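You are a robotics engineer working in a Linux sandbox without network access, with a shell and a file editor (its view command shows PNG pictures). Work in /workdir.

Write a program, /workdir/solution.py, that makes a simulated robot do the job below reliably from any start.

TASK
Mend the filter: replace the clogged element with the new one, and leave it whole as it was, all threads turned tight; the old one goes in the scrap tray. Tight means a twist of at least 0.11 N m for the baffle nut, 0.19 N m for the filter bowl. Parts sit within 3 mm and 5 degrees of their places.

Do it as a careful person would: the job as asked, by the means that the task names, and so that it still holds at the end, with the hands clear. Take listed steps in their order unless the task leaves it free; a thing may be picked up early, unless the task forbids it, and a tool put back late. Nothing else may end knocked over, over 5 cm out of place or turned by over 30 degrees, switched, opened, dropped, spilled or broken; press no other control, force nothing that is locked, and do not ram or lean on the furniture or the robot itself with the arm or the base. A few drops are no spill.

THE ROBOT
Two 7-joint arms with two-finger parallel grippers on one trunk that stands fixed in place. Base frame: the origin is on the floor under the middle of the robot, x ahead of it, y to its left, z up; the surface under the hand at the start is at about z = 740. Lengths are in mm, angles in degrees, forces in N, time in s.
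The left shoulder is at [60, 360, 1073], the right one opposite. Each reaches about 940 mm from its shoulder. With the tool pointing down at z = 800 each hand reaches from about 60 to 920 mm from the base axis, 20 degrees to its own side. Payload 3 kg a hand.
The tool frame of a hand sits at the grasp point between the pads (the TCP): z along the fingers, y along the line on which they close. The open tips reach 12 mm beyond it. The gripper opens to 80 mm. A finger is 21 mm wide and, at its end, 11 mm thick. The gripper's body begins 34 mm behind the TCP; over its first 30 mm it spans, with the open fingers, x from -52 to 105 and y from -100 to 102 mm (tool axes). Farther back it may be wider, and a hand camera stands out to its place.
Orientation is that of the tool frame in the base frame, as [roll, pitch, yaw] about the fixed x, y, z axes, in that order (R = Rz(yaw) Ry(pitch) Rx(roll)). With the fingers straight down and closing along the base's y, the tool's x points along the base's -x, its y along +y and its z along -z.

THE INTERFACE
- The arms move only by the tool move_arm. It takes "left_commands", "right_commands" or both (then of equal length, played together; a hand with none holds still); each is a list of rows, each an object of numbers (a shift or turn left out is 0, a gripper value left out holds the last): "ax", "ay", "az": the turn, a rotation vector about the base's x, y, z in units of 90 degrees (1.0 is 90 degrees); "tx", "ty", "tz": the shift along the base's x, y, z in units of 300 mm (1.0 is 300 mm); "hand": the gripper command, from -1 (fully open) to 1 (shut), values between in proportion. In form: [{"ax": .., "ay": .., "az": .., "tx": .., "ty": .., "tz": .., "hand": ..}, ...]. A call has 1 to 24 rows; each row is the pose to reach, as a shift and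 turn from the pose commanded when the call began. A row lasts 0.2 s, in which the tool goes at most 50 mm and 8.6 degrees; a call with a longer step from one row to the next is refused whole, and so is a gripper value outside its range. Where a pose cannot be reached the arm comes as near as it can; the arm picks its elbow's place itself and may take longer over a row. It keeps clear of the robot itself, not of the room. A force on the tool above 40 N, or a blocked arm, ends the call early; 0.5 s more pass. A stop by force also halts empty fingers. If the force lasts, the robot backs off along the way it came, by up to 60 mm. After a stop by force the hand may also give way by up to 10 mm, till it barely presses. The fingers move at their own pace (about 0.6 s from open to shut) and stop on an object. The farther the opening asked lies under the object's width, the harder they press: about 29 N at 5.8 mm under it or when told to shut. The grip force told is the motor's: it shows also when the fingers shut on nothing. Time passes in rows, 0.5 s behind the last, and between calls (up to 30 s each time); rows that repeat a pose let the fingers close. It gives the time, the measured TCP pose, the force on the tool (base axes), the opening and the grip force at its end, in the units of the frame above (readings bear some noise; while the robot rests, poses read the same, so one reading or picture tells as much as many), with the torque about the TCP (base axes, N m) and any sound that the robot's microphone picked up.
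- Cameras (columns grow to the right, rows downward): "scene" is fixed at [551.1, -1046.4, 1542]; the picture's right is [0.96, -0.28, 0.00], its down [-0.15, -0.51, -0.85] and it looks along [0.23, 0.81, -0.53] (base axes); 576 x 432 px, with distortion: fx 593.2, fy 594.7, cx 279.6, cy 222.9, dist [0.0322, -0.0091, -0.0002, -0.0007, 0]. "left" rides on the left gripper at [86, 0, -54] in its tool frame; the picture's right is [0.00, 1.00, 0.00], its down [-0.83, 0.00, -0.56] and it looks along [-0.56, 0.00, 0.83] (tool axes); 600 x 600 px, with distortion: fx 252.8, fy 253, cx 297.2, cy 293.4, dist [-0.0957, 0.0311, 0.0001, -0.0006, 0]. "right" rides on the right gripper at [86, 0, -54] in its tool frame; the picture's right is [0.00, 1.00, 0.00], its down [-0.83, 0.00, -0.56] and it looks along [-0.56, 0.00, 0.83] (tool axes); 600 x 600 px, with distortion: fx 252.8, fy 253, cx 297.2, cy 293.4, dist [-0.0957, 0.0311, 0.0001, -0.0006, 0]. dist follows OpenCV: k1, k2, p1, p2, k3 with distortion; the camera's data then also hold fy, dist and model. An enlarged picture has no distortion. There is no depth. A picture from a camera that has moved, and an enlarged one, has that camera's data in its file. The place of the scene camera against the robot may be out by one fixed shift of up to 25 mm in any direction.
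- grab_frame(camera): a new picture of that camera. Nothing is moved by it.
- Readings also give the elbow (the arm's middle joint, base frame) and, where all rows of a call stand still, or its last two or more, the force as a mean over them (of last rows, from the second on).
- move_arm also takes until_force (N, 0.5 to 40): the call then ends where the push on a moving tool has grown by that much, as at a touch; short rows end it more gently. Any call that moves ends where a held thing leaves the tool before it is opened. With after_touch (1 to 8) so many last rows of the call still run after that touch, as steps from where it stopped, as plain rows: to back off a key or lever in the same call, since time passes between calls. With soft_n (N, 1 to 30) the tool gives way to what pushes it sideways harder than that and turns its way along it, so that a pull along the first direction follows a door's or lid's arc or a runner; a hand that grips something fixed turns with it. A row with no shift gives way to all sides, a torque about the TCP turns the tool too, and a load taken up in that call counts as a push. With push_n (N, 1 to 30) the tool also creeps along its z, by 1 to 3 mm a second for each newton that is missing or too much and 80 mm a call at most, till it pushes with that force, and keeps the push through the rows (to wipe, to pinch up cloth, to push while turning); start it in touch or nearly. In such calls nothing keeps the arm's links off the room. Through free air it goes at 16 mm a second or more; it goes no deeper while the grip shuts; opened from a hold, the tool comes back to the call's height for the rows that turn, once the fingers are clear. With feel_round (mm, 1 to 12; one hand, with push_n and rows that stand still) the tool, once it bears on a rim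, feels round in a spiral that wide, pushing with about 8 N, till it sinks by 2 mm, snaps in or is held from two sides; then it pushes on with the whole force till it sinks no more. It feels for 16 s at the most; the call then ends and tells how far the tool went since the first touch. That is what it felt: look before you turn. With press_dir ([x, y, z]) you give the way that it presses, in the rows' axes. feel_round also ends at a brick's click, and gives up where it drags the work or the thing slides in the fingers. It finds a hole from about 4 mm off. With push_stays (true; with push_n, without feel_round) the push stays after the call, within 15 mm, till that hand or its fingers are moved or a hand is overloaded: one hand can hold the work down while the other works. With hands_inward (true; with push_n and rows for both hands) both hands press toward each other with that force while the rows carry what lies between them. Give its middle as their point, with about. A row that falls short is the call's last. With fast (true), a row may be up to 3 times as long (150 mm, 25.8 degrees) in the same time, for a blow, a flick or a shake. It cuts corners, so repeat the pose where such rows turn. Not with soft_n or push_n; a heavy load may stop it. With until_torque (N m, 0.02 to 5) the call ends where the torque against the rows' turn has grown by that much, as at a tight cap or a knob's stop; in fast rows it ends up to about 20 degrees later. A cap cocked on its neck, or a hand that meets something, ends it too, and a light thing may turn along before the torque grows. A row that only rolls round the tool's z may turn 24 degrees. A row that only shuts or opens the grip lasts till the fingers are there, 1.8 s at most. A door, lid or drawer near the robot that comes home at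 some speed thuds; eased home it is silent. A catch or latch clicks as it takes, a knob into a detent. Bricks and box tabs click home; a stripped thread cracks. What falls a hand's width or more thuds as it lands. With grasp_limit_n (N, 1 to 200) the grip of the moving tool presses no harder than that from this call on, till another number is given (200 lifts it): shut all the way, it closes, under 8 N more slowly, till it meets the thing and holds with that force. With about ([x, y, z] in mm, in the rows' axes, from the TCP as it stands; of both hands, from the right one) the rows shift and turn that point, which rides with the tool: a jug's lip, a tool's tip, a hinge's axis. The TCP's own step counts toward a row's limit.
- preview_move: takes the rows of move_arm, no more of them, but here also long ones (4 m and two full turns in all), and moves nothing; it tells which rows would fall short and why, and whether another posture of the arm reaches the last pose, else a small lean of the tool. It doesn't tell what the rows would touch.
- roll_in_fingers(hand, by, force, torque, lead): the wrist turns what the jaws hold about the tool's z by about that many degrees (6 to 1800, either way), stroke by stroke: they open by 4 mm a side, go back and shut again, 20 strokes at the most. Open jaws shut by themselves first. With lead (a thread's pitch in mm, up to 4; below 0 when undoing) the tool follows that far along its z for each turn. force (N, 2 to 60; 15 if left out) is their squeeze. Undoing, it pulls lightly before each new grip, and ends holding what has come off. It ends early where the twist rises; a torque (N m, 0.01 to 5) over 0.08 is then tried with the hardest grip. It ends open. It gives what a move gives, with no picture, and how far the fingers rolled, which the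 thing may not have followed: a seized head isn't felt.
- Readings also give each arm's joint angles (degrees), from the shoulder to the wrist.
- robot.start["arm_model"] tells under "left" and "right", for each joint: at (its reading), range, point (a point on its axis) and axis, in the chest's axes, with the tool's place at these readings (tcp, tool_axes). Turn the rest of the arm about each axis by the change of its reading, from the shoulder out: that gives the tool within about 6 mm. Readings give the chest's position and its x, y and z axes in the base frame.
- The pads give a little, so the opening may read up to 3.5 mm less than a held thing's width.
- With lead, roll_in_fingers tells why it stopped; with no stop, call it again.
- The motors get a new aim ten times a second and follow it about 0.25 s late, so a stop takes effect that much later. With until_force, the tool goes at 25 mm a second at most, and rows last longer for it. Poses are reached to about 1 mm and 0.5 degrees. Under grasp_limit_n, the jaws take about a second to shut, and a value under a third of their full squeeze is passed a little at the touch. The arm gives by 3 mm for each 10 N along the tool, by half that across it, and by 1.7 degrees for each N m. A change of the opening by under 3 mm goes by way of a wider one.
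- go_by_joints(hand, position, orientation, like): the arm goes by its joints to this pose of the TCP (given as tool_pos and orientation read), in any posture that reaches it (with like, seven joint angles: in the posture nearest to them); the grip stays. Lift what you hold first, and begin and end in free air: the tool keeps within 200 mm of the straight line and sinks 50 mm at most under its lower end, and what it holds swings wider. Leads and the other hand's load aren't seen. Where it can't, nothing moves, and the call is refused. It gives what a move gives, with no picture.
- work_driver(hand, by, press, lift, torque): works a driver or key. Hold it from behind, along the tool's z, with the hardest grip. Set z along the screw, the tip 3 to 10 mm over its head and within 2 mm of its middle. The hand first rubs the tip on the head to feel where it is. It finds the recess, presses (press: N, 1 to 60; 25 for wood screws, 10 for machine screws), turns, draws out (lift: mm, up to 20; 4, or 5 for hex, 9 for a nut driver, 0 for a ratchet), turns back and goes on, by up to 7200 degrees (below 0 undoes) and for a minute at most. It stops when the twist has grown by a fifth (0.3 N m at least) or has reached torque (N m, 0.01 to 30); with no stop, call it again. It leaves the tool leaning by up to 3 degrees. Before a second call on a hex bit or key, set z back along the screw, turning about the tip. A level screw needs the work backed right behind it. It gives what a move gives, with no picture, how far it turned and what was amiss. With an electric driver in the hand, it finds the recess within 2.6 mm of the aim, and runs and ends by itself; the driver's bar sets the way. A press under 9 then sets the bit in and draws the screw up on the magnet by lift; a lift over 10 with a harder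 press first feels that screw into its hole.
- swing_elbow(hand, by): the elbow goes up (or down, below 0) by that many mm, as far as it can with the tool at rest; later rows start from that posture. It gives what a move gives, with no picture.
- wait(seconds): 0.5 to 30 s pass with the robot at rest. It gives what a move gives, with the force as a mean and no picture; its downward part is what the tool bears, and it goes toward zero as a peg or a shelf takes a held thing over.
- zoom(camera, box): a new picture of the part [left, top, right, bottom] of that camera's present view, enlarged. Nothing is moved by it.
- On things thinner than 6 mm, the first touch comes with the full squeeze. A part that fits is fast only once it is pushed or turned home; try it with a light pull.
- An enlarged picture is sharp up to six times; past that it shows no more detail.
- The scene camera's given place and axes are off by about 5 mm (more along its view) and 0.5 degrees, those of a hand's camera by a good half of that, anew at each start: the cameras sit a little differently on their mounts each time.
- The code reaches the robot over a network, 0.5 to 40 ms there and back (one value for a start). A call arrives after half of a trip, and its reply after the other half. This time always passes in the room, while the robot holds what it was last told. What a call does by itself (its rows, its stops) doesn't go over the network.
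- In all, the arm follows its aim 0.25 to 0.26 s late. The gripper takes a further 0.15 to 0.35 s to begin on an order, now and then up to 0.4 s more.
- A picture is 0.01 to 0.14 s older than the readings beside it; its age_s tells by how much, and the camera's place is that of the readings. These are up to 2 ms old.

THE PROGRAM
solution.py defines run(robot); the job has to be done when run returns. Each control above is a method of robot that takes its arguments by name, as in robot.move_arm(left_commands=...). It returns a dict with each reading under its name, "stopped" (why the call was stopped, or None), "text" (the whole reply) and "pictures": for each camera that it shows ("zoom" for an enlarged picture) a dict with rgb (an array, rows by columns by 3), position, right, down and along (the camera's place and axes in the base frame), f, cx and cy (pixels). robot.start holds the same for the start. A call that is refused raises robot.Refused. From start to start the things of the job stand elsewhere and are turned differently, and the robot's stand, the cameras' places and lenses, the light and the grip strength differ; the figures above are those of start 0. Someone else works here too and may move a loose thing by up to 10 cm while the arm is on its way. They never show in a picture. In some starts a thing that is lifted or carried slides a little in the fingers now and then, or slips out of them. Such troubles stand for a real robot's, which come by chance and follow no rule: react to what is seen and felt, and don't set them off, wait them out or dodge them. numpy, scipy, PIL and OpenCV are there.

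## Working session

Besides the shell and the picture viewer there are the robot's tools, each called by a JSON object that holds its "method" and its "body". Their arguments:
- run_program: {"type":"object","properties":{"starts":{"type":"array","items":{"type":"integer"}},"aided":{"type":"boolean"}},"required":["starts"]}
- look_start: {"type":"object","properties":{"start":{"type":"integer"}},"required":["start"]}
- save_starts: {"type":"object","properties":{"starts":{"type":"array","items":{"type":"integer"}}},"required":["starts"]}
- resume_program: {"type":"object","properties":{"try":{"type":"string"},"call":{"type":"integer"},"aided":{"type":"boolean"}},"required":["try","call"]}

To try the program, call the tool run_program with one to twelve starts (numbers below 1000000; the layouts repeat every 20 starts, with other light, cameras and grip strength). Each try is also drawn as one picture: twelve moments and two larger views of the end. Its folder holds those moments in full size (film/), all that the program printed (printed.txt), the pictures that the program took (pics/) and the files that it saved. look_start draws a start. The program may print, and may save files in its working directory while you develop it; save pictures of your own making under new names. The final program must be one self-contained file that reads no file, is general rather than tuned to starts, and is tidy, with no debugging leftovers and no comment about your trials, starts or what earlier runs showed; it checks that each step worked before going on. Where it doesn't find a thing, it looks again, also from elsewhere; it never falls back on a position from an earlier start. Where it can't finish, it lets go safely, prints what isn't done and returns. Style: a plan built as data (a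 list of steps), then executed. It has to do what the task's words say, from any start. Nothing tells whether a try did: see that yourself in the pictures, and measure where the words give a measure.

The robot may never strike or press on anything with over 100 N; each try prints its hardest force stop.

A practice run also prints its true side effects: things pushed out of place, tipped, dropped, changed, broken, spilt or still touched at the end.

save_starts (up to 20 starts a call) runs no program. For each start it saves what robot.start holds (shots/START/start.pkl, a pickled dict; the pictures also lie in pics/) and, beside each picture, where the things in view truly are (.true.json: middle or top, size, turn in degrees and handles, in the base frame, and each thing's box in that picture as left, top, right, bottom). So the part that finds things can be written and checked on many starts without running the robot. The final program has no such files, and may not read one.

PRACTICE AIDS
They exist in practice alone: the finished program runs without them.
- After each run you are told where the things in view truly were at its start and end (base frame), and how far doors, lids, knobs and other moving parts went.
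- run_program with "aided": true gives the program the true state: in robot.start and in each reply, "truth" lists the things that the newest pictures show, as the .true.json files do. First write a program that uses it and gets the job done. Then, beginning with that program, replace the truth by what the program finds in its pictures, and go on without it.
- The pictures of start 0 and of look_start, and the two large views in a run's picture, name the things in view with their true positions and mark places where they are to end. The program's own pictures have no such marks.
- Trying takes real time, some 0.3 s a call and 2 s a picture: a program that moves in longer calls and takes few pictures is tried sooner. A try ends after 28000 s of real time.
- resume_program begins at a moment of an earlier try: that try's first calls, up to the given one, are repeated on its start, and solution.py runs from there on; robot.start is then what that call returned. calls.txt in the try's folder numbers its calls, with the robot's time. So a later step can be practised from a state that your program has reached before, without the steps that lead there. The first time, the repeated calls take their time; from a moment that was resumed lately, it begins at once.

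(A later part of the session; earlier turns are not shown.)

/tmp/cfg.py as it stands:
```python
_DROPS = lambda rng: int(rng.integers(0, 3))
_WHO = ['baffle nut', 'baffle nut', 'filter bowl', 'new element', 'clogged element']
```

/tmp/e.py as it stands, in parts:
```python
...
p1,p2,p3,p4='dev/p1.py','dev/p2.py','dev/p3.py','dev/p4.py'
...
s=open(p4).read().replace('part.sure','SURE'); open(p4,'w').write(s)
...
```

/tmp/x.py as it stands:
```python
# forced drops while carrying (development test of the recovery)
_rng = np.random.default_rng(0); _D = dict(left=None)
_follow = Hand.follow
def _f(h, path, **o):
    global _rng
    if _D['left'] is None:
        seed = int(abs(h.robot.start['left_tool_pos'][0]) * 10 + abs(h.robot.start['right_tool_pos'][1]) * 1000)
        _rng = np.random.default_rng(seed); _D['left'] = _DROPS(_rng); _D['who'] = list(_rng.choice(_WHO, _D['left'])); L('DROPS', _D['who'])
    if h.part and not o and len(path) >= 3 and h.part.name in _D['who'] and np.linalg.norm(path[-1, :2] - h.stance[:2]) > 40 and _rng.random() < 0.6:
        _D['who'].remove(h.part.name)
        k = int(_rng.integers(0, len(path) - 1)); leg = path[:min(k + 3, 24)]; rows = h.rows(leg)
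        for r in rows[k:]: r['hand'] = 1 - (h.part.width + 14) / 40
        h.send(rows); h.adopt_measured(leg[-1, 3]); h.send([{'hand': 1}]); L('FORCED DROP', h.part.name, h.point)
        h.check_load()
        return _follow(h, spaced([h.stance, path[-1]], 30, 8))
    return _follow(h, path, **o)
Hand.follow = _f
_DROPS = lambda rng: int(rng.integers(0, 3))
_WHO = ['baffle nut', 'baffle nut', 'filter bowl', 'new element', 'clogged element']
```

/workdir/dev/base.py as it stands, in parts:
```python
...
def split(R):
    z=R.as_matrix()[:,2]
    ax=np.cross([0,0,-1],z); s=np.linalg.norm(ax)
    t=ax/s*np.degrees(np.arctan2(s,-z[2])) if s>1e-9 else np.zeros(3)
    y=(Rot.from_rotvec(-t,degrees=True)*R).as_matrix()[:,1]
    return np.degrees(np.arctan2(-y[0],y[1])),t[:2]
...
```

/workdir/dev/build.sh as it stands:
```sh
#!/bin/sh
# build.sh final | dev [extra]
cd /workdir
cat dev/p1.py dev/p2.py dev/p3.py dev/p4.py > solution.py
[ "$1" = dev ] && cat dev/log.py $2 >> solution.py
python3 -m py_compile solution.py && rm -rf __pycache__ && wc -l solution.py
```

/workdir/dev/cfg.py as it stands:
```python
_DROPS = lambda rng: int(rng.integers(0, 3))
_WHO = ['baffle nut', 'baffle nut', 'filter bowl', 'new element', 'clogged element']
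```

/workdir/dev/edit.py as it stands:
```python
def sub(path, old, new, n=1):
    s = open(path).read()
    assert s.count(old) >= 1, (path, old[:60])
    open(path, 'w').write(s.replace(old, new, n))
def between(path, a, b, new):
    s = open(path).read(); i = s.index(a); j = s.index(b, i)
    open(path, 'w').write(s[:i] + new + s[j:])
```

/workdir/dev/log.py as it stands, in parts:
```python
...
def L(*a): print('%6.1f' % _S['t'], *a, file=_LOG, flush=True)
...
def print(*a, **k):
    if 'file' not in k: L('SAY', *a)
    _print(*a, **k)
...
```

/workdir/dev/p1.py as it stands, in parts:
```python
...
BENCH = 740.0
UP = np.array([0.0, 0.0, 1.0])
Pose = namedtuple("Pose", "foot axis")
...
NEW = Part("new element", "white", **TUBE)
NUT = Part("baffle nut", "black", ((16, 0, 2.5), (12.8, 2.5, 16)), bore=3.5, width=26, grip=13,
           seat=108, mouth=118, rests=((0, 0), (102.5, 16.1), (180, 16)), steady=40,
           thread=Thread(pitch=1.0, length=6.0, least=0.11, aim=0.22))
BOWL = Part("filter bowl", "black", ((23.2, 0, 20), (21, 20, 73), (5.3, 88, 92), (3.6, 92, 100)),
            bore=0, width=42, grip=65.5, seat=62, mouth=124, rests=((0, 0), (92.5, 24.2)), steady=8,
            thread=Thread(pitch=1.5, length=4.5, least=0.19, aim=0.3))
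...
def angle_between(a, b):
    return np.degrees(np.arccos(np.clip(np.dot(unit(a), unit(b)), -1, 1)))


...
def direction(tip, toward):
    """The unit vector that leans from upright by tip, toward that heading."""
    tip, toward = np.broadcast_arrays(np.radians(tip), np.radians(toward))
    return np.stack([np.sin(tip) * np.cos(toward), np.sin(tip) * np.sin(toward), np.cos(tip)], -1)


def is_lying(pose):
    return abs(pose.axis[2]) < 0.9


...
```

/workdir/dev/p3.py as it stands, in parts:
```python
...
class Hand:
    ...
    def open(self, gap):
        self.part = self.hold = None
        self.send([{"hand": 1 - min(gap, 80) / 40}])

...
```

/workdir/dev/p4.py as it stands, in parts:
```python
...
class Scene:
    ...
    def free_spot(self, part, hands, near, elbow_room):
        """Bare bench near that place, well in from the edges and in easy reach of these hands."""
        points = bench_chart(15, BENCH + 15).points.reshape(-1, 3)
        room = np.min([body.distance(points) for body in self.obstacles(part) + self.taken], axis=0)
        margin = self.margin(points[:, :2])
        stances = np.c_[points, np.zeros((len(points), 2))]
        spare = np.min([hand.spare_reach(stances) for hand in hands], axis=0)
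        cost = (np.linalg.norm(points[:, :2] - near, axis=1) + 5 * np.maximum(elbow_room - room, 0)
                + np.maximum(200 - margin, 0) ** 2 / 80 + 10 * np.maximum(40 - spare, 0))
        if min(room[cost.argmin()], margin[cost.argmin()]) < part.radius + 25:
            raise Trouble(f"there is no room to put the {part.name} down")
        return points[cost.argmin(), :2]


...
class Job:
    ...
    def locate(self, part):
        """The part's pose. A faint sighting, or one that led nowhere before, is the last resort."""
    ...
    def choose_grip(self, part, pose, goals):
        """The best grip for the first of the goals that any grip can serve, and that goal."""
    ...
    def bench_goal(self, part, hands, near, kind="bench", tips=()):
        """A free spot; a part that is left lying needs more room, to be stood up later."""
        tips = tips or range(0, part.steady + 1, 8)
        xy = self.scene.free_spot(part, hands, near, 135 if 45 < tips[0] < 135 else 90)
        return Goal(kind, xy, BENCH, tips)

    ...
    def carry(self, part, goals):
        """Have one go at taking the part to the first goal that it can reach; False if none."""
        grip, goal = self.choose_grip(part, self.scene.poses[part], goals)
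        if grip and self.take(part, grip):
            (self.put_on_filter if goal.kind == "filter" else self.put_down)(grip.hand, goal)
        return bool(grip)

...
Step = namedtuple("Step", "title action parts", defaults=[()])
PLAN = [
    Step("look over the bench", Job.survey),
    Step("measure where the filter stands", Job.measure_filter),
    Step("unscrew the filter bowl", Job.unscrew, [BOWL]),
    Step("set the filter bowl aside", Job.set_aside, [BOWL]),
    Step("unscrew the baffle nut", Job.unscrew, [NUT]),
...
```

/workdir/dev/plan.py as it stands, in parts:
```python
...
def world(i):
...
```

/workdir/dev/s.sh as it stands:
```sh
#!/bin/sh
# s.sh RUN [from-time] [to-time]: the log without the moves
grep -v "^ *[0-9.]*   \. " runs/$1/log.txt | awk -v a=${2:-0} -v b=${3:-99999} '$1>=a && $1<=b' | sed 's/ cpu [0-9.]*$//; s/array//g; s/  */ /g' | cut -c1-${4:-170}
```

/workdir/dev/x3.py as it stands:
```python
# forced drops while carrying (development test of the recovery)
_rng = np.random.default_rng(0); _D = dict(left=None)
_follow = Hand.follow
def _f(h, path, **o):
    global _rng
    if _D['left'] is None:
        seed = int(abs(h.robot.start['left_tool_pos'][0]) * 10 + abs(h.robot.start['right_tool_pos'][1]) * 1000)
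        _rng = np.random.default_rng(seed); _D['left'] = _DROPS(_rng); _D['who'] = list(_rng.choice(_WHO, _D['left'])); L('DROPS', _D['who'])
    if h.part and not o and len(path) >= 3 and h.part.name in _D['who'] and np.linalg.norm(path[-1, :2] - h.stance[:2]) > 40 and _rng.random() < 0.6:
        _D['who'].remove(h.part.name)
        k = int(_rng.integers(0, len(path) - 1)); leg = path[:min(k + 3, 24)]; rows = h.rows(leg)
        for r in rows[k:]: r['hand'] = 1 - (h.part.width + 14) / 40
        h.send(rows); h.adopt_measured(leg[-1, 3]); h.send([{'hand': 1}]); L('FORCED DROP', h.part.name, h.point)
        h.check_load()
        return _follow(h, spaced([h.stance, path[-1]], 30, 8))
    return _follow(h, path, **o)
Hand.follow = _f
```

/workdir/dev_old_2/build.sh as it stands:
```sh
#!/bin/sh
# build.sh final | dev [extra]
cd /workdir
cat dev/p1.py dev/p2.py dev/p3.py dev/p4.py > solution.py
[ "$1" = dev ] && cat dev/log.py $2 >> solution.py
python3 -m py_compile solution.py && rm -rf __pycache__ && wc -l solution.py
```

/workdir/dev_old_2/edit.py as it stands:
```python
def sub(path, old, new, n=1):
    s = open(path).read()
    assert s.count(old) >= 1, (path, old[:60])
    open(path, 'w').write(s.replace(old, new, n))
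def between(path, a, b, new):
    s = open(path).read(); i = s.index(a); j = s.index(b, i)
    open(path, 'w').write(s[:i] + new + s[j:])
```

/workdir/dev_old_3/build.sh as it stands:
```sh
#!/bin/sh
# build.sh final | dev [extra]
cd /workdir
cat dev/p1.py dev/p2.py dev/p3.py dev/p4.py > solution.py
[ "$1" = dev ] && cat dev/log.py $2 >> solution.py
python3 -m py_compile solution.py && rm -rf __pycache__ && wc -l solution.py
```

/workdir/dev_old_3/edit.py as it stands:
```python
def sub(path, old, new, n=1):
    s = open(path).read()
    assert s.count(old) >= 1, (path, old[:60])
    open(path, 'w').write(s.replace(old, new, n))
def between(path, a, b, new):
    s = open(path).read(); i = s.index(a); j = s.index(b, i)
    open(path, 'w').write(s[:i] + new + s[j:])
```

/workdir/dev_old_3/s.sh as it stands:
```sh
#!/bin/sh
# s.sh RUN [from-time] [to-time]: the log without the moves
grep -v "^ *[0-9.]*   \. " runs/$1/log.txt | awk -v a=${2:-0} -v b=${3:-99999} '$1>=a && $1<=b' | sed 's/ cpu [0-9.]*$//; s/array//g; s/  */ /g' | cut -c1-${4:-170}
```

```bash
cd /workdir; for s in 225 226 227 228 229 230 231 232 233 241; do echo == $s; dev/s.sh 022_start$s | awk '/STEP upset/,/STEP put the new/' | grep -v can_reach| cut -c1-150; done
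```

```text
== 225
 238.2 STEP upset
 238.2 UPSET baffle nut [(76,), (170,)]
 238.2 choose_grip None
 238.2 UPSET False Pose(foot=([ 806.2, -345.4, 740. ]), axis=([ 0., -0., 1.]))
 238.2 choose_grip None
 238.2 UPSET False Pose(foot=([ 806.2, -345.4, 740. ]), axis=([ 0., -0., 1.]))
 238.2 choose_grip None
 238.2 UPSET False Pose(foot=([ 806.2, -345.4, 740. ]), axis=([ 0., -0., 1.]))
 238.2 choose_grip None
 238.2 UPSET False Pose(foot=([ 806.2, -345.4, 740. ]), axis=([ 0., -0., 1.]))
 238.2 choose_grip None
 238.2 UPSET False Pose(foot=([ 806.2, -345.4, 740. ]), axis=([ 0., -0., 1.]))
 238.2 choose_grip None
 238.2 UPSET False Pose(foot=([ 806.2, -345.4, 740. ]), axis=([ 0., -0., 1.]))
 238.2 STEP put the new element on the stem
== 226
 246.0 STEP upset
 246.0 UPSET baffle nut [(80,)]
 246.0 choose_grip None
 246.0 UPSET False Pose(foot=([ 806.4, -284.1, 740. ]), axis=([0., 0., 1.]))
 246.0 choose_grip None
 246.0 UPSET False Pose(foot=([ 806.4, -284.1, 740. ]), axis=([0., 0., 1.]))
 246.0 choose_grip None
 246.0 UPSET False Pose(foot=([ 806.4, -284.1, 740. ]), axis=([0., 0., 1.]))
 246.0 STEP put the new element on the stem
== 227
 242.2 STEP upset
 242.2 UPSET baffle nut [(76,), (170,)]
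 242.2 choose_grip None
 242.2 UPSET False Pose(foot=([ 757.1, -270.9, 740. ]), axis=([ 0., -0., 1.]))
 242.2 choose_grip None
 242.2 UPSET False Pose(foot=([ 757.1, -270.9, 740. ]), axis=([ 0., -0., 1.]))
 242.2 choose_grip None
 242.2 UPSET False Pose(foot=([ 757.1, -270.9, 740. ]), axis=([ 0., -0., 1.]))
 242.2 choose_grip None
 242.2 UPSET False Pose(foot=([ 757.1, -270.9, 740. ]), axis=([ 0., -0., 1.]))
 242.2 choose_grip None
 242.2 UPSET False Pose(foot=([ 757.1, -270.9, 740. ]), axis=([ 0., -0., 1.]))
 242.2 choose_grip None
 242.2 UPSET False Pose(foot=([ 757.1, -270.9, 740. ]), axis=([ 0., -0., 1.]))
 242.2 STEP put the new element on the stem
== 228
 234.3 STEP upset
 234.3 UPSET baffle nut [(80,)]
 234.3 choose_grip None
 234.3 UPSET False Pose(foot=([ 763.2, -145.6, 740. ]), axis=([ 0., -0., 1.]))
 234.3 choose_grip None
 234.3 UPSET False Pose(foot=([ 763.2, -145.6, 740. ]), axis=([ 0., -0., 1.]))
 234.3 choose_grip None
 234.3 UPSET False Pose(foot=([ 763.2, -145.6, 740. ]), axis=([ 0., -0., 1.]))
 234.3 STEP put the new element on the stem
== 229
 232.5 STEP upset
 232.5 UPSET baffle nut [(76,), (170,)]
 232.5 choose_grip None
 232.5 UPSET False Pose(foot=([686., -14., 740.]), axis=([0., 0., 1.]))
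 232.5 choose_grip None
 232.5 UPSET False Pose(foot=([686., -14., 740.]), axis=([0., 0., 1.]))
 232.5 choose_grip None
 232.5 UPSET False Pose(foot=([686., -14., 740.]), axis=([0., 0., 1.]))
 232.5 choose_grip None
 232.5 UPSET False Pose(foot=([686., -14., 740.]), axis=([0., 0., 1.]))
 232.5 choose_grip None
 232.5 UPSET False Pose(foot=([686., -14., 740.]), axis=([0., 0., 1.]))
 232.5 choose_grip None
 232.5 UPSET False Pose(foot=([686., -14., 740.]), axis=([0., 0., 1.]))
 232.5 STEP put the new element on the stem
== 230
 246.4 STEP upset
 246.4 UPSET new element [(90,)]
 246.4 choose_grip None
 246.4 UPSET False Pose(foot=([ 833.5, -227.5, 740. ]), axis=([0., 0., 1.]))
 246.4 choose_grip None
 246.4 UPSET False Pose(foot=([ 833.5, -227.5, 740. ]), axis=([0., 0., 1.]))
 246.4 choose_grip None
 246.4 UPSET False Pose(foot=([ 833.5, -227.5, 740. ]), axis=([0., 0., 1.]))
 246.4 STEP put the new element on the stem
== 231
 230.5 STEP upset
 230.5 UPSET baffle nut [(76,), (170,)]
 230.5 choose_grip None
 230.5 UPSET False Pose(foot=([ 790. , -312.9, 740. ]), axis=([0., 0., 1.]))
 230.5 choose_grip None
 230.5 UPSET False Pose(foot=([ 790. , -312.9, 740. ]), axis=([0., 0., 1.]))
 230.5 choose_grip None
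 230.5 UPSET False Pose(foot=([ 790. , -312.9, 740. ]), axis=([0., 0., 1.]))
 230.5 choose_grip None
 230.5 UPSET False Pose(foot=([ 790. , -312.9, 740. ]), axis=([0., 0., 1.]))
 230.5 choose_grip None
 230.5 UPSET False Pose(foot=([ 790. , -312.9, 740. ]), axis=([0., 0., 1.]))
 230.5 choose_grip None
 230.5 UPSET False Pose(foot=([ 790. , -312.9, 740. ]), axis=([0., 0., 1.]))
 230.5 STEP put the new element on the stem
== 232
 227.3 STEP upset
 227.3 UPSET baffle nut [(80,)]
 227.3 choose_grip None
 227.3 UPSET False Pose(foot=([671.3, -75.2, 740. ]), axis=([0., 0., 1.]))
 227.3 choose_grip None
 227.3 UPSET False Pose(foot=([671.3, -75.2, 740. ]), axis=([0., 0., 1.]))
 227.3 choose_grip None
 227.3 UPSET False Pose(foot=([671.3, -75.2, 740. ]), axis=([0., 0., 1.]))
 227.3 STEP put the new element on the stem
== 233
 240.7 STEP upset
 240.7 UPSET new element [(90,)]
 240.7 choose_grip None
 240.7 UPSET False Pose(foot=([ 705.6, -184.3, 740. ]), axis=([ 0., -0., 1.]))
 240.7 choose_grip None
 240.7 UPSET False Pose(foot=([ 705.6, -184.3, 740. ]), axis=([ 0., -0., 1.]))
 240.7 choose_grip None
 240.7 UPSET False Pose(foot=([ 705.6, -184.3, 740. ]), axis=([ 0., -0., 1.]))
 240.7 STEP put the new element on the stem
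== 241
 228.1 STEP upset
 228.1 UPSET baffle nut [(80,)]
 228.1 choose_grip None
 228.1 UPSET False Pose(foot=([ 761.5, -525.7, 740. ]), axis=([0., 0., 1.]))
 228.1 choose_grip None
 228.1 UPSET False Pose(foot=([ 761.5, -525.7, 740. ]), axis=([0., 0., 1.]))
 228.1 choose_grip None
 228.1 UPSET False Pose(foot=([ 761.5, -525.7, 740. ]), axis=([0., 0., 1.]))
 228.1 STEP put the new element on the stem
```

```bash
cd /workdir && cat > dev/x4.py <<'E'
# put parts into awkward poses on purpose (development test of the recovery)
def _upset(j):
    global strain
    seed = int(abs(j.robot.start['left_tool_pos'][0]) * 10 + abs(j.robot.start['right_tool_pos'][1]) * 1000)
    rng = np.random.default_rng(seed); old = strain
    part, tips = ((NUT, [(76, 72), (170, 162)]), (NUT, [(76, 72)]), (NEW, [(70, 60)]))[seed % 3]
    L('UPSET', part.name, tips)
    strain = lambda h, s, *a: old(h, s, *a) + rng.uniform(0, 8, len(s))
    for t in tips:
        for _ in range(3):
            pose = j.locate(part)
            if t[0] < 135 and is_lying(pose) or pose.axis[2] < -0.9: break
            near = j.scene.stand[0] + rng.normal(0, 120, 2)
            r = j.carry(part, [j.bench_goal(part, [j.worker], near, 'stopover', t), j.bench_goal(part, [j.worker], near, 'shift', (angle_between(pose.axis, UP),))])
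            L('UPSET', r, j.scene.poses.get(part))
    strain = old
PLAN.insert(7, Step('upset', _upset))
E
cat > /tmp/t.py <<'E'
exec(open('dev/plan.py').read().split("def show")[0])
for i in (0,3,4):
    j,c=world(i); s=j.scene
    for p in (BOWL,NUT): s.poses[p]=Pose(np.r_[s.free_spot(p,[j.worker],c,90),BENCH],UP)
    for p,t in ((NUT,(76,72)),(NEW,(70,60))):
        g=j.choose_grip(p,s.poses[p],[j.bench_goal(p,[j.worker],c,'stopover',t)])[0]; print(i,p.name,g and g.stance)
    for h in (0,90,180):
        g=j.choose_grip(NUT,Pose(s.poses[NUT].foot+16*UP,direction(102.5,h)),[j.bench_goal(NUT,[j.worker],c,'stopover',(170,162))])[0]; print(i,h,g and g.stance)
E
python3 /tmp/t.py; dev/build.sh dev dev/x4.py
```

```text
0 baffle nut [ 775. -377.  759.  -80.   40.]
0 new element [ 836. -293.  763.  -90.   40.]
0 0 None
0 90 None
0 180 None
3 baffle nut [669. -13. 759. 130.  40.]
3 new element [ 767. -305.  764.  -60.  -16.]
3 0 None
3 90 None
3 180 None
4 baffle nut [ 669.  -77.  759. -130.   40.]
4 new element None
4 0 None
4 90 None
4 180 None
1693 solution.py
```

```bash
cd /workdir && python3 - <<'E'
exec(open('dev/edit.py').read())
sub('dev/x4.py',"j.bench_goal(part, [j.worker], near, 'stopover', t), ","j.bench_goal(part, [j.worker], near, 'stopover', t)._replace(floor=BENCH + 12), ")
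sub('/tmp/t.py',"(170,162))]","(170,162))._replace(floor=752)]")
sub('/tmp/t.py',"'stopover',t)]","'stopover',t)._replace(floor=752)]")
E
python3 /tmp/t.py; dev/build.sh dev dev/x4.py
```

```text
0 baffle nut [ 775. -377.  759.  -80.   40.]
0 new element [ 836. -293.  763.  -90.   40.]
0 0 None
0 90 [ 775. -364.  758.  -90.   32.]
0 180 None
3 baffle nut [669. -13. 759. 130.  40.]
3 new element [ 767. -305.  764.  110.   24.]
3 0 [681. -15. 758.   0. -24.]
3 90 [670.  -4. 758.  90. -24.]
3 180 [659. -15. 758. 180. -24.]
4 baffle nut [ 669.  -77.  759. -130.   40.]
4 new element None
4 0 [681. -75. 758.  -0. -24.]
4 90 [670. -64. 758.  90. -24.]
4 180 [ 658.  -75.  757. -180.  -16.]
1693 solution.py
```

{"method": "run_program", "body": {"starts": [225,226,227,228,229,230,231,232,233,241], "aided": true}}

```text
start 225: the program ran to its end; ended at 678 s after 377 calls; force stops 0; side effects: none; picture: runs/023_start225/film.png
truly, at the start (base frame, mm): new element middle [774.0, -250.0, 756.0], turned -71.0 degrees; baffle nut middle [765.0, -100.0, 856.0], turned -90.0 degrees; filter bowl middle [765.0, -100.0, 852.0], turned -90.0 degrees; clogged element middle [765.0, -100.0, 832.0], turned -90.0 degrees; scrap tray top [805.0, 120.0, 744.0], turned -90.0 degrees; scrap tray middle [805.0, 120.0, 757.0], turned -90.0 degrees
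truly, at the end (base frame, mm): new element middle [764.0, -100.0, 832.0], turned -70.0 degrees; baffle nut middle [765.0, -100.0, 856.0], turned -85.0 degrees; filter bowl middle [765.0, -100.0, 852.0], turned 126.0 degrees; clogged element middle [810.0, 120.0, 760.0], turned -50.0 degrees; scrap tray top [805.0, 120.0, 744.0], turned -90.0 degrees
The filter is mended.

start 226: the program ran to its end; ended at 627 s after 357 calls; force stops 0; side effects: none; picture: runs/023_start226/film.png
truly, at the start (base frame, mm): new element middle [731.0, -219.0, 756.0], turned -64.0 degrees; baffle nut middle [765.0, 0.0, 856.0], turned -90.0 degrees; filter bowl middle [765.0, 0.0, 852.0], turned -90.0 degrees; clogged element middle [765.0, 0.0, 832.0], turned -90.0 degrees; scrap tray top [805.0, 220.0, 744.0], turned -90.0 degrees
truly, at the end (base frame, mm): new element middle [765.0, 0.0, 832.0], turned -54.0 degrees; baffle nut middle [765.0, 0.0, 856.0], turned -44.0 degrees; filter bowl middle [765.0, 0.0, 852.0], turned 156.0 degrees; clogged element middle [804.0, 222.0, 760.0], turned -17.0 degrees; scrap tray top [805.0, 220.0, 744.0], turned -90.0 degrees; scrap tray middle [805.0, 220.0, 757.0], turned -90.0 degrees
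set the filter bowl aside: the filter bowl slipped out of the fingers
The filter is mended.

start 227: the program ran to its end; ended at 549 s after 312 calls; force stops 0; side effects: none; picture: runs/023_start227/film.png
truly, at the start (base frame, mm): new element middle [663.0, 48.0, 756.0], turned 0.0 degrees; baffle nut middle [765.0, 0.0, 856.0], turned -90.0 degrees; filter bowl middle [765.0, 0.0, 852.0], turned -90.0 degrees; clogged element middle [765.0, 0.0, 832.0], turned -90.0 degrees; scrap tray top [805.0, 220.0, 744.0], turned -90.0 degrees
truly, at the end (base frame, mm): new element middle [765.0, 1.0, 832.0], turned 59.0 degrees; baffle nut middle [765.0, 0.0, 856.0], turned 30.0 degrees; filter bowl middle [765.0, 0.0, 852.0], turned 136.0 degrees; clogged element middle [806.0, 219.0, 760.0], turned -20.0 degrees; scrap tray top [805.0, 220.0, 744.0], turned -90.0 degrees; scrap tray middle [805.0, 220.0, 757.0], turned -90.0 degrees
The filter is mended.

start 228: the program ran to its end; ended at 532 s after 301 calls; force stops 0; side effects: none; picture: runs/023_start228/film.png
truly, at the start (base frame, mm): new element middle [773.0, -197.0, 756.0], turned -153.0 degrees; baffle nut middle [765.0, 0.0, 856.0], turned -90.0 degrees; filter bowl middle [765.0, 0.0, 852.0], turned -90.0 degrees; clogged element middle [765.0, 0.0, 832.0], turned -90.0 degrees; scrap tray top [805.0, 220.0, 744.0], turned -90.0 degrees
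truly, at the end (base frame, mm): new element middle [765.0, -1.0, 832.0], turned 167.0 degrees; baffle nut middle [765.0, 0.0, 856.0], turned 124.0 degrees; filter bowl middle [765.0, 0.0, 852.0], turned 135.0 degrees; clogged element middle [805.0, 216.0, 760.0], turned -19.0 degrees; scrap tray top [805.0, 220.0, 744.0], turned -90.0 degrees; scrap tray middle [805.0, 220.0, 757.0], turned -90.0 degrees
The filter is mended.

start 229: the program ran to its end; ended at 727 s after 404 calls; force stops 0; side effects: none; picture: runs/023_start229/film.png
truly, at the start (base frame, mm): new element middle [767.0, -259.0, 756.0], turned -118.0 degrees; baffle nut middle [765.0, -150.0, 856.0], turned -90.0 degrees; filter bowl middle [765.0, -150.0, 852.0], turned -90.0 degrees; clogged element middle [765.0, -150.0, 832.0], turned -90.0 degrees; scrap tray top [805.0, 70.0, 744.0], turned -90.0 degrees
truly, at the end (base frame, mm): new element middle [765.0, -150.0, 832.0], turned -103.0 degrees; baffle nut middle [765.0, -150.0, 856.0], turned 0.0 degrees; filter bowl middle [765.0, -150.0, 852.0], turned 112.0 degrees; clogged element middle [802.0, 72.0, 760.0], turned -140.0 degrees; scrap tray top [805.0, 70.0, 744.0], turned -90.0 degrees
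upset: the baffle nut slipped out of the fingers
The filter is mended.

start 230: the program ran to its end; ended at 559 s after 317 calls; force stops 0; side effects: none; picture: runs/023_start230/film.png
truly, at the start (base frame, mm): new element middle [834.0, -226.0, 756.0], turned -20.0 degrees; baffle nut middle [765.0, -50.0, 856.0], turned -90.0 degrees; filter bowl middle [765.0, -50.0, 852.0], turned -90.0 degrees; clogged element middle [765.0, -50.0, 832.0], turned -90.0 degrees; scrap tray top [805.0, 170.0, 744.0], turned -90.0 degrees; scrap tray middle [805.0, 170.0, 757.0], turned -90.0 degrees
truly, at the end (base frame, mm): new element middle [765.0, -50.0, 832.0], turned 36.0 degrees; baffle nut middle [765.0, -50.0, 856.0], turned 125.0 degrees; filter bowl middle [765.0, -50.0, 852.0], turned 143.0 degrees; clogged element middle [803.0, 171.0, 760.0], turned -59.0 degrees; scrap tray top [805.0, 170.0, 744.0], turned -90.0 degrees
The filter is mended.

start 231: the program ran to its end; ended at 660 s after 365 calls; force stops 0; side effects: none; picture: runs/023_start231/film.png
truly, at the start (base frame, mm): new element middle [725.0, -232.0, 756.0], turned -131.0 degrees; baffle nut middle [765.0, -50.0, 856.0], turned -90.0 degrees; filter bowl middle [765.0, -50.0, 852.0], turned -90.0 degrees; clogged element middle [765.0, -50.0, 832.0], turned -90.0 degrees; scrap tray top [805.0, 170.0, 744.0], turned -90.0 degrees
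truly, at the end (base frame, mm): new element middle [765.0, -50.0, 832.0], turned -100.0 degrees; baffle nut middle [765.0, -50.0, 856.0], turned 117.0 degrees; filter bowl middle [765.0, -50.0, 852.0], turned 137.0 degrees; clogged element middle [801.0, 168.0, 760.0], turned -60.0 degrees; scrap tray top [805.0, 170.0, 744.0], turned -90.0 degrees
The filter is mended.

start 232: the program ran to its end; ended at 725 s after 410 calls; force stops 0; side effects: none; picture: runs/023_start232/film.png
truly, at the start (base frame, mm): new element middle [794.0, -94.0, 756.0], turned -88.0 degrees; baffle nut middle [765.0, 50.0, 856.0], turned -90.0 degrees; filter bowl middle [765.0, 50.0, 852.0], turned -90.0 degrees; clogged element middle [765.0, 50.0, 832.0], turned -90.0 degrees; scrap tray top [805.0, 270.0, 744.0], turned -90.0 degrees
truly, at the end (base frame, mm): new element middle [765.0, 50.0, 832.0], turned -77.0 degrees; baffle nut middle [765.0, 50.0, 856.0], turned -55.0 degrees; filter bowl middle [765.0, 50.0, 852.0], turned 139.0 degrees; clogged element middle [807.0, 269.0, 760.0], turned -16.0 degrees; scrap tray top [805.0, 270.0, 744.0], turned -90.0 degrees; scrap tray middle [805.0, 270.0, 757.0], turned -90.0 degrees
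put the baffle nut on: the baffle nut slipped out of the fingers
The filter is mended.

start 233: the program ran to its end; ended at 542 s after 307 calls; force stops 0; side effects: none; picture: runs/023_start233/film.png
truly, at the start (base frame, mm): new element middle [708.0, -184.0, 756.0], turned 170.0 degrees; baffle nut middle [765.0, -150.0, 856.0], turned -90.0 degrees; filter bowl middle [765.0, -150.0, 852.0], turned -90.0 degrees; clogged element middle [765.0, -150.0, 832.0], turned -90.0 degrees; scrap tray top [805.0, 70.0, 744.0], turned -90.0 degrees
truly, at the end (base frame, mm): new element middle [765.0, -150.0, 832.0], turned -105.0 degrees; baffle nut middle [765.0, -150.0, 856.0], turned 24.0 degrees; filter bowl middle [765.0, -150.0, 852.0], turned 135.0 degrees; clogged element middle [806.0, 70.0, 760.0], turned -49.0 degrees; scrap tray top [805.0, 70.0, 744.0], turned -90.0 degrees
The filter is mended.

start 241: the program ran to its end; ended at 579 s after 347 calls; force stops 0; side effects: none; picture: runs/023_start241/film.png
truly, at the start (base frame, mm): new element middle [847.0, -281.0, 756.0], turned -88.0 degrees; baffle nut middle [765.0, -250.0, 856.0], turned -90.0 degrees; filter bowl middle [765.0, -250.0, 852.0], turned -90.0 degrees; clogged element middle [765.0, -250.0, 832.0], turned -90.0 degrees; scrap tray top [805.0, -30.0, 744.0], turned -90.0 degrees
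truly, at the end (base frame, mm): new element middle [765.0, -251.0, 832.0], turned -49.0 degrees; baffle nut middle [765.0, -250.0, 856.0], turned -117.0 degrees; filter bowl middle [765.0, -250.0, 852.0], turned 129.0 degrees; clogged element middle [805.0, -30.0, 760.0], turned -138.0 degrees; scrap tray top [805.0, -30.0, 744.0], turned -90.0 degrees
The filter is mended.
```

```bash
cd /workdir; for s in 225 229 232 231; do echo == $s; dev/s.sh 023_start$s | awk '/STEP upset/,/STEP screw the baffle/' | grep -v "can_reach\|check_goal\|is_down\|height_on\|new element\|UPSET" | cut -c1-135 | sed 's/examine baffle nut/ex/; s/choose_grip/cg/'; done
```

```text
== 225
 249.5 STEP upset
 264.5 cg right [ 668.2 -239.3 758.6 170. 40. ] slant 40 (13, 0, 46) -> stopover [625. 60.]
 271.6 ex pic 140 0.73 at [ 670.5 -238.7 748. ] tip 0 err [1.5 0.3 0. ] truetilt 0
 276.1 ex pic 142 0.67 at [ 670.7 -239.3 748. ] tip 0 err [ 1.7 -0.3 0. ] truetilt 0
 300.1 ex pic 156 0.39 at [611. 46.2 754.4] tip 102 err [2. 0.2 6.4] truetilt 180
 303.6 ex pic 159 0.63 at [610.8 45.4 748. ] tip 180 err [ 1.8 -0.6 0. ] truetilt 180
 303.6 ex pic 160 0.47 at [810. 59.9 754.4] tip 102 err [201. 13.9 6.4] truetilt 180
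 303.6 ex pic 161 0.34 at [855.7 526.5 754.4] tip 102 err [246.7 480.5 6.4] truetilt 180
 303.6 cg right [ 774.3 -248.8 764. 70. 8. ] slant 8 (20.5, 0, 43) -> filter [ 766.1 -100.3]
 349.3 STEP put the baffle nut on
 349.3 cg right [611.2 47.2 758.5 80. 32. ] slant -148 (13, 0, 46) -> stopover [625. 60.]
 366.8 ex pic 193 0.61 at [611.1 45.4 748. ] tip 180 err [ 2.1 -0.6 0. ] truetilt 180
 370.7 ex pic 195 0.63 at [611.2 45.3 748. ] tip 180 err [ 2.2 -0.7 0. ] truetilt 180
 392.9 ex pic 209 0.65 at [624.8 50.5 754.4] tip 102 err [ 1.8 -0.5 -0.6] truetilt 100
 400.5 cg left [ 626.1 56.7 758. -102.1 -24. ] slant 78 (13, 0, 46) -> stopover [670. 45.]
 406.0 ex pic 214 0.61 at [624.7 49.5 754.4] tip 102 err [ 1.7 -1.5 -0.6] truetilt 100
 410.4 ex pic 216 0.73 at [624.6 50.1 754.4] tip 102 err [ 1.6 -0.9 -0.6] truetilt 100
 434.8 ex pic 230 0.67 at [672.8 43.8 748. ] tip 0 err [ 1.8 -1.2 0. ] truetilt 0
 442.3 cg right [672.8 43.8 756.5 70. 0. ] slant -0 (13, 0, 46) -> filter [ 766.1 -100.3]
 449.9 ex pic 235 0.65 at [672.5 44. 748. ] tip 0 err [ 1.5 -1. 0. ] truetilt 0
 454.6 ex pic 237 0.65 at [672.2 43.5 748. ] tip 0 err [ 1.2 -1.5 0. ] truetilt 0
 480.4 STEP screw the baffle nut tight
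== 229
 233.2 STEP upset
 233.2 PREVIEW right hand would fall short: row 1, 2 (row 1: the arm is stretched; short by 8.0 mm and 15.0 degrees; another posture of
 233.2 cg right [683.6 -14.6 758.6 180. 40. ] slant 40 (13, 0, 46) -> stopover [625. 15.]
 254.9 ex pic 136 0.73 at [685.3 -15. 748. ] tip 0 err [-0.7 -0. 0. ] truetilt 0
 259.6 ex pic 138 0.66 at [685.7 -14.6 748. ] tip 0 err [-0.3 0.4 0. ] truetilt 0
 275.2 SAY upset: the baffle nut slipped out of the fingers
 278.1 ex pic 149 0.69 at [630.8 97.7 748. ] tip 0 err [-0.2 0.7 0. ] truetilt 0
 278.1 ex pic 150 0.44 at [563. 453.2 754.4] tip 102 err [-68. 356.2 6.4] truetilt 0
 278.1 ex pic 151 0.33 at [694.3 503.1 748. ] tip 0 err [ 63.3 406.1 0. ] truetilt 0
 278.1 cg right [628.9 98.9 758.6 150. 40. ] slant 40 (13, 0, 46) -> stopover [625. 15.]
 300.5 ex pic 156 0.72 at [630.3 97.9 748. ] tip 0 err [-0.7 0.9 0. ] truetilt 0
 304.1 ex pic 158 0.69 at [630.7 98. 748. ] tip 0 err [-0.3 1. 0. ] truetilt 0
 327.0 ex pic 172 0.57 at [618.4 14.6 754.4] tip 102 err [0.4 1.6 0.4] truetilt 100
 327.0 cg right [615.9 12.2 758. 222.8 -24. ] slant -127 (13, 0, 46) -> stopover [670. -15.]
 339.3 ex pic 176 0.57 at [617.8 13.7 754.4] tip 102 err [-0.2 0.7 0.4] truetilt 100
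 343.4 ex pic 178 0.69 at [619. 13.4 754.4] tip 102 err [1. 0.4 0.4] truetilt 100
 366.5 ex pic 192 0.61 at [666.9 -13.3 748. ] tip 180 err [-1.1 0.7 0. ] truetilt 180
 366.5 cg right [ 768.7 -256.3 764. 120. 0. ] slant -0 (20.5, 0, 43) -> filter [ 764.9 -149.6]
 382.9 cg right [ 824.6 -305. 764. 70. 8. ] slant 8 (20.5, 0, 43) -> filter [ 764.9 -149.6]
 423.5 STEP put the baffle nut on
 423.5 cg right [665.1 -12.6 758.5 160. 32. ] slant -148 (13, 0, 46) -> stopover [625. 15.]
 442.1 ex pic 233 0.61 at [667.5 -13.2 748. ] tip 180 err [-0.5 0.8 0. ] truetilt 180
 446.5 ex pic 235 0.62 at [668.2 -13.2 748. ] tip 180 err [0.2 0.8 0. ] truetilt 180
 467.8 ex pic 247 0.62 at [619.9 6.7 754.4] tip 102 err [-0.1 1.7 -0.6] truetilt 100
 467.8 cg right [623.2 12.5 758.4 60.8 32. ] slant -71 (13, 0, 46) -> stopover [670. 0.]
 477.7 ex pic 251 0.65 at [619.5 6.1 754.4] tip 102 err [-0.5 1.1 -0.6] truetilt 100
 482.0 ex pic 253 0.59 at [619.9 6.5 754.4] tip 102 err [-0.1 1.5 -0.6] truetilt 100
 504.5 ex pic 267 0.70 at [661.3 -1.2 748. ] tip 0 err [0.3 0.8 0. ] truetilt 0
 504.5 cg right [661.3 -1.2 756.5 10. 0. ] slant -0 (13, 0, 46) -> filter [ 764.9 -149.6]
 510.5 ex pic 271 0.65 at [660.9 -1.5 748. ] tip 0 err [-0.1 0.5 0. ] truetilt 0
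 515.2 ex pic 273 0.70 at [661.4 -1. 748. ] tip 0 err [0.4 1. 0. ] truetilt 0
 537.5 STEP screw the baffle nut tight
== 232
 229.2 STEP upset
 229.2 cg left [ 668.2 -76.1 758.6 -150. 40. ] slant 40 (13, 0, 46) -> stopover [790. 465.]
 247.6 ex pic 133 0.73 at [669.8 -74.3 748. ] tip 0 err [-1.2 0.7 0. ] truetilt 0
 252.4 ex pic 135 0.67 at [670.2 -74.6 748. ] tip 0 err [-0.8 0.4 0. ] truetilt 0
 282.0 ex pic 150 0.32 at [780.6 452. 754.4] tip 102 err [9.6 5. 6.4] truetilt 180
 285.6 ex pic 153 0.60 at [771. 447.1 748. ] tip 180 err [-0. 0.1 0. ] truetilt 180
 292.9 cg right [793.1 -95. 764. 60. -8. ] slant -8 (20.5, 0, 43) -> filter [764.4 50.3]
 304.0 measure_stand right [ 0.2 1.4 -2. -0.1 -0. 0. ] [764.8 50. ]
 324.9 cg left [707.8 -67. 764. -80. 0. ] slant -0 (20.5, 0, 43) -> filter [764.4 50.3]
 357.4 STEP put the baffle nut on
 357.4 cg left [771.6 445.3 758.5 -70. 32. ] slant -148 (13, 0, 46) -> stopover [775. 465.]
 369.7 ex pic 206 0.73 at [770.6 447.5 748. ] tip 180 err [-0.4 0.5 0. ] truetilt 180
 373.4 ex pic 208 0.67 at [770.9 447.6 748. ] tip 180 err [-0.1 0.6 0. ] truetilt 180
 393.1 ex pic 220 0.63 at [770.6 474.9 754.4] tip 102 err [-0.4 -0.1 -0.6] truetilt 100
 393.1 cg left [774. 471.5 756.8 -45.3 0. ] slant -102 (13, 0, 46) -> shift [775. 480.]
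 403.8 ex pic 224 0.60 at [770.8 474.9 754.4] tip 102 err [-0.2 -0.1 -0.6] truetilt 100
 408.8 ex pic 226 0.67 at [771.1 474.9 754.4] tip 102 err [ 0.1 -0.1 -0.6] truetilt 100
 422.5 SAY put the baffle nut on: the baffle nut slipped out of the fingers
 426.6 ex pic 237 0.56 at [752.5 435.3 748. ] tip 180 err [-0.5 0.3 0. ] truetilt 180
 426.6 ex pic 238 0.42 at [804.8 62. 762.4] tip 102 err [ 51.8 -373. 14.4] truetilt 180
 426.6 ex pic 239 0.33 at [780.8 331.3 754.4] tip 102 err [ 27.8 -103.7 6.4] truetilt 180
 426.6 cg left [753.2 433.5 758.5 -70. 32. ] slant -148 (13, 0, 46) -> stopover [760. 465.]
 448.2 ex pic 244 0.72 at [752.5 434.8 748. ] tip 180 err [-0.5 -0.2 0. ] truetilt 180
 452.4 ex pic 246 0.67 at [752.6 434.7 748. ] tip 180 err [-0.4 -0.3 0. ] truetilt 180
 471.5 ex pic 257 0.67 at [756.3 477.3 754.4] tip 102 err [-0.7 0.3 -0.6] truetilt 100
 471.5 cg left [761.3 472.7 758.4 -43. 32. ] slant -70 (13, 0, 46) -> stopover [760. 480.]
 479.5 ex pic 261 0.64 at [755.4 477.6 754.4] tip 102 err [-1.6 0.6 -0.6] truetilt 100
 483.9 ex pic 263 0.61 at [756.2 477. 754.4] tip 102 err [-0.8 -0. -0.6] truetilt 100
 504.7 ex pic 274 0.68 at [754.5 483.1 748. ] tip 0 err [-0.5 0.1 0. ] truetilt 0
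 504.7 cg left [754.5 483.1 756.5 -30. 0. ] slant -0 (13, 0, 46) -> filter [764.4 50.3]
 510.7 ex pic 278 0.68 at [755.3 482.7 748. ] tip 0 err [ 0.3 -0.3 0. ] truetilt 0
 515.0 ex pic 280 0.72 at [755. 483.2 748. ] tip 0 err [0. 0.2 0. ] truetilt 0
 541.6 STEP screw the baffle nut tight
== 231
 229.5 STEP upset
 240.5 cg right [ 789.1 -313.9 758. 40. -24. ] slant -24 (13, 0, 46) -> stopover [ 745. -390.]
 245.2 ex pic 134 0.70 at [ 790.4 -312.8 748. ] tip 0 err [0.4 0.2 0. ] truetilt 0
 250.0 ex pic 136 0.68 at [ 791.6 -311.4 748. ] tip 0 err [1.6 1.6 0. ] truetilt 0
 277.7 ex pic 150 0.68 at [ 742.7 -388.2 754.4] tip 102 err [-1.3 -0.2 -0.6] truetilt 100
 277.7 cg right [ 740. -386.8 758.4 -28.6 32. ] slant 134 (13, 0, 46) -> stopover [ 790. -315.]
 290.8 ex pic 154 0.66 at [ 744.6 -388.1 754.4] tip 102 err [ 0.6 -0.1 -0.6] truetilt 100
 294.9 ex pic 156 0.67 at [ 744.4 -388.6 754.4] tip 102 err [ 0.4 -0.6 -0.6] truetilt 100
 319.1 ex pic 170 0.65 at [ 789.1 -316.8 748. ] tip 180 err [-0.9 0.2 0. ] truetilt 180
 319.1 cg right [ 727.2 -234.9 764. 40. -8. ] slant -8 (20.5, 0, 43) -> filter [764.6 -49.5]
 358.0 STEP put the baffle nut on
 358.0 cg right [ 788.2 -317.9 758. 50. -24. ] slant 156 (13, 0, 46) -> stopover [ 745. -345.]
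 368.6 ex pic 196 0.60 at [ 789.4 -316.2 748. ] tip 180 err [-0.6 0.8 0. ] truetilt 180
 372.8 ex pic 198 0.73 at [ 789.4 -315.1 748. ] tip 180 err [-0.6 1.9 0. ] truetilt 180
 395.5 ex pic 210 0.60 at [ 737.7 -335.8 754.4] tip 102 err [-1.3 1.2 -0.6] truetilt 100
 395.5 cg right [ 742.9 -340.1 758.4 -40. 32. ] slant -70 (13, 0, 46) -> stopover [ 745. -330.]
 406.7 ex pic 214 0.63 at [ 739.8 -337.1 754.4] tip 102 err [ 0.8 -0.1 -0.6] truetilt 100
 410.6 ex pic 216 0.63 at [ 740.1 -337.5 754.4] tip 102 err [ 1.1 -0.5 -0.6] truetilt 100
 434.4 ex pic 230 0.72 at [ 737.9 -342.6 748. ] tip 0 err [0.9 1.4 0. ] truetilt 0
 434.4 cg right [ 737.9 -342.6 756.5 50. 0. ] slant -0 (13, 0, 46) -> filter [764.6 -49.5]
 440.1 ex pic 234 0.70 at [ 737.1 -342.7 748. ] tip 0 err [0.1 1.3 0. ] truetilt 0
 444.6 ex pic 236 0.71 at [ 737.2 -342.3 748. ] tip 0 err [0.2 1.7 0. ] truetilt 0
 468.5 STEP screw the baffle nut tight
```

```bash
cd /workdir && python3 - <<'E'
exec(open('dev/edit.py').read())
sub('dev/p4.py','''        cost = (np.linalg.norm(points[:, :2] - near, axis=1) + 5 * np.maximum(elbow_room - room, 0)
                + np.maximum(200 - margin, 0) ** 2 / 80 + 10 * np.maximum(40 - spare, 0))
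''','''        lacks = np.maximum([elbow_room - room, 200 - margin, 105 - margin, 40 - spare], 0)
        cost = np.linalg.norm(points[:, :2] - near, axis=1) + [5, 1.2, 12, 10] @ lacks
''')
E
python3 dev/plan.py | cut -c1-150; sed -i 's/rng.integers(0, 3)/rng.integers(1, 3)/' dev/cfg.py; cat dev/x3.py dev/cfg.py > /tmp/x.py; dev/build.sh dev /tmp/x.py; python3 dev/lint.py
```

```text
0 -100.0 r [ 760. -240.] [ 760. -360.] old l [-40. -16.]->tray [  0. -16.] room 24 new [ 836. -291.] r [140.   0.]->filter [70.  0.] room 17 8.0
1 -250.0 r [ 775. -405.] [ 775. -525.] old r [50. -8.]->tray [ 0. -8.] room 25 new [ 847. -281.] r [10.  0.]->filter [50.  0.] room 4 7.7
2 0.0 r [ 715. -150.] [ 760. -255.] old l [-70.  -8.]->tray [ 0. -8.] room 25 new [ 818. -172.] r [150.   8.]->filter [150.   8.] room 21 8.6
3 -150.0 r [ 790. -405.] [670. -15.] old r [ 60. -24.]->tray [ 20. -24.] room 23 new [ 767. -306.] r [70.  8.]->filter [60.  8.] room 22 7.9
4 50.0 l [670. 195.] [670. -75.] old l [-70.   0.]->tray [-0.  0.] room 26 new [ 795. -237.] r [50. -8.]->filter [30. -8.] room 97 7.2
5 -100.0 r [ 805. -345.] [ 670. -240.] old l [-40. -16.]->tray [  0. -16.] room 24 new [ 774. -250.] r [70.  8.]->filter [70.  8.] room 22 8.1
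6 0.0 r [ 775. -135.] [ 805. -285.] old l [-70.  -8.]->tray [ 0. -8.] room 25 new [ 731. -219.] r [60. -8.]->filter [70. -8.] room 28 9.2
7 0.0 r [ 775. -150.] [ 775. -270.] old l [-70.  -8.]->tray [-0. -8.] room 25 new [663.  48.] r [10. -8.]->filter [70. -8.] room 28 9.6
8 0.0 r [ 760. -120.] [ 775. -300.] old l [-70.  -8.]->tray [-0. -8.] room 25 new [ 773. -197.] r [100. -16.]->filter [ 70. -16.] room 21 10.6
9 -150.0 r [ 775. -360.] [670. -15.] old r [ 60. -24.]->tray [ 20. -24.] room 23 new [ 767. -259.] r [60.  0.]->filter [60.  0.] room 13 9.4
10 -50.0 r [ 730. -210.] [ 775. -315.] old l [-30.  -8.]->tray [ 0. -8.] room 25 new [ 834. -226.] r [160.   8.]->filter [100.   8.] room 21 8.1
11 -50.0 r [ 790. -180.] [ 790. -315.] old l [-30.  -8.]->tray [ 0. -8.] room 25 new [ 725. -232.] r [40. -8.]->filter [70. -8.] room 17 9.6
12 50.0 l [670. 195.] [670. -75.] old l [-70.   0.]->tray [0. 0.] room 26 new [794. -94.] r [60. -8.]->filter [30. -8.] room 35 6.8
13 -150.0 r [ 775. -300.] [ 775. -420.] old r [ 60. -24.]->tray [ 20. -24.] room 23 new [ 708. -184.] r [ 10. -16.]->filter [ 60. -16.] room 6 12.4
14 -100.0 r [ 700. -255.] [ 775. -375.] old l [-40. -16.]->tray [ -0. -16.] room 24 new [ 804. -278.] r [20.  0.]->filter [70.  0.] room 21 7.5
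15 -50.0 r [ 760. -195.] [ 775. -315.] old l [-30.  -8.]->tray [ 0. -8.] room 25 new [ 847. -242.] r [150.   8.]->filter [100.   8.] room 17 8.6
16 -100.0 r [ 775. -255.] [ 775. -375.] old l [-40. -16.]->tray [ -0. -16.] room 24 new [ 666. -261.] r [30.  0.]->filter [70.  0.] room 29 7.5
17 50.0 l [670. 195.] [670. -75.] old l [-70.   0.]->tray [0. 0.] room 26 new [758. -33.] r [ 90. -16.]->filter [ 80. -16.] room 13 9.9
18 -100.0 r [ 775. -255.] [ 775. -375.] old l [-40. -16.]->tray [  0. -16.] room 24 new [709.   2.] r [90.  8.]->filter [70.  8.] room 22 8.3
19 -50.0 r [ 775. -210.] [ 775. -330.] old l [-30.  -8.]->tray [ 0. -8.] room 25 new [ 668. -285.] r [50.  0.]->filter [70.  0.] room 42 7.9
1695 solution.py
undefined set()
unused ['__getattr__', '_']
odd attrs {'_replace'}
```

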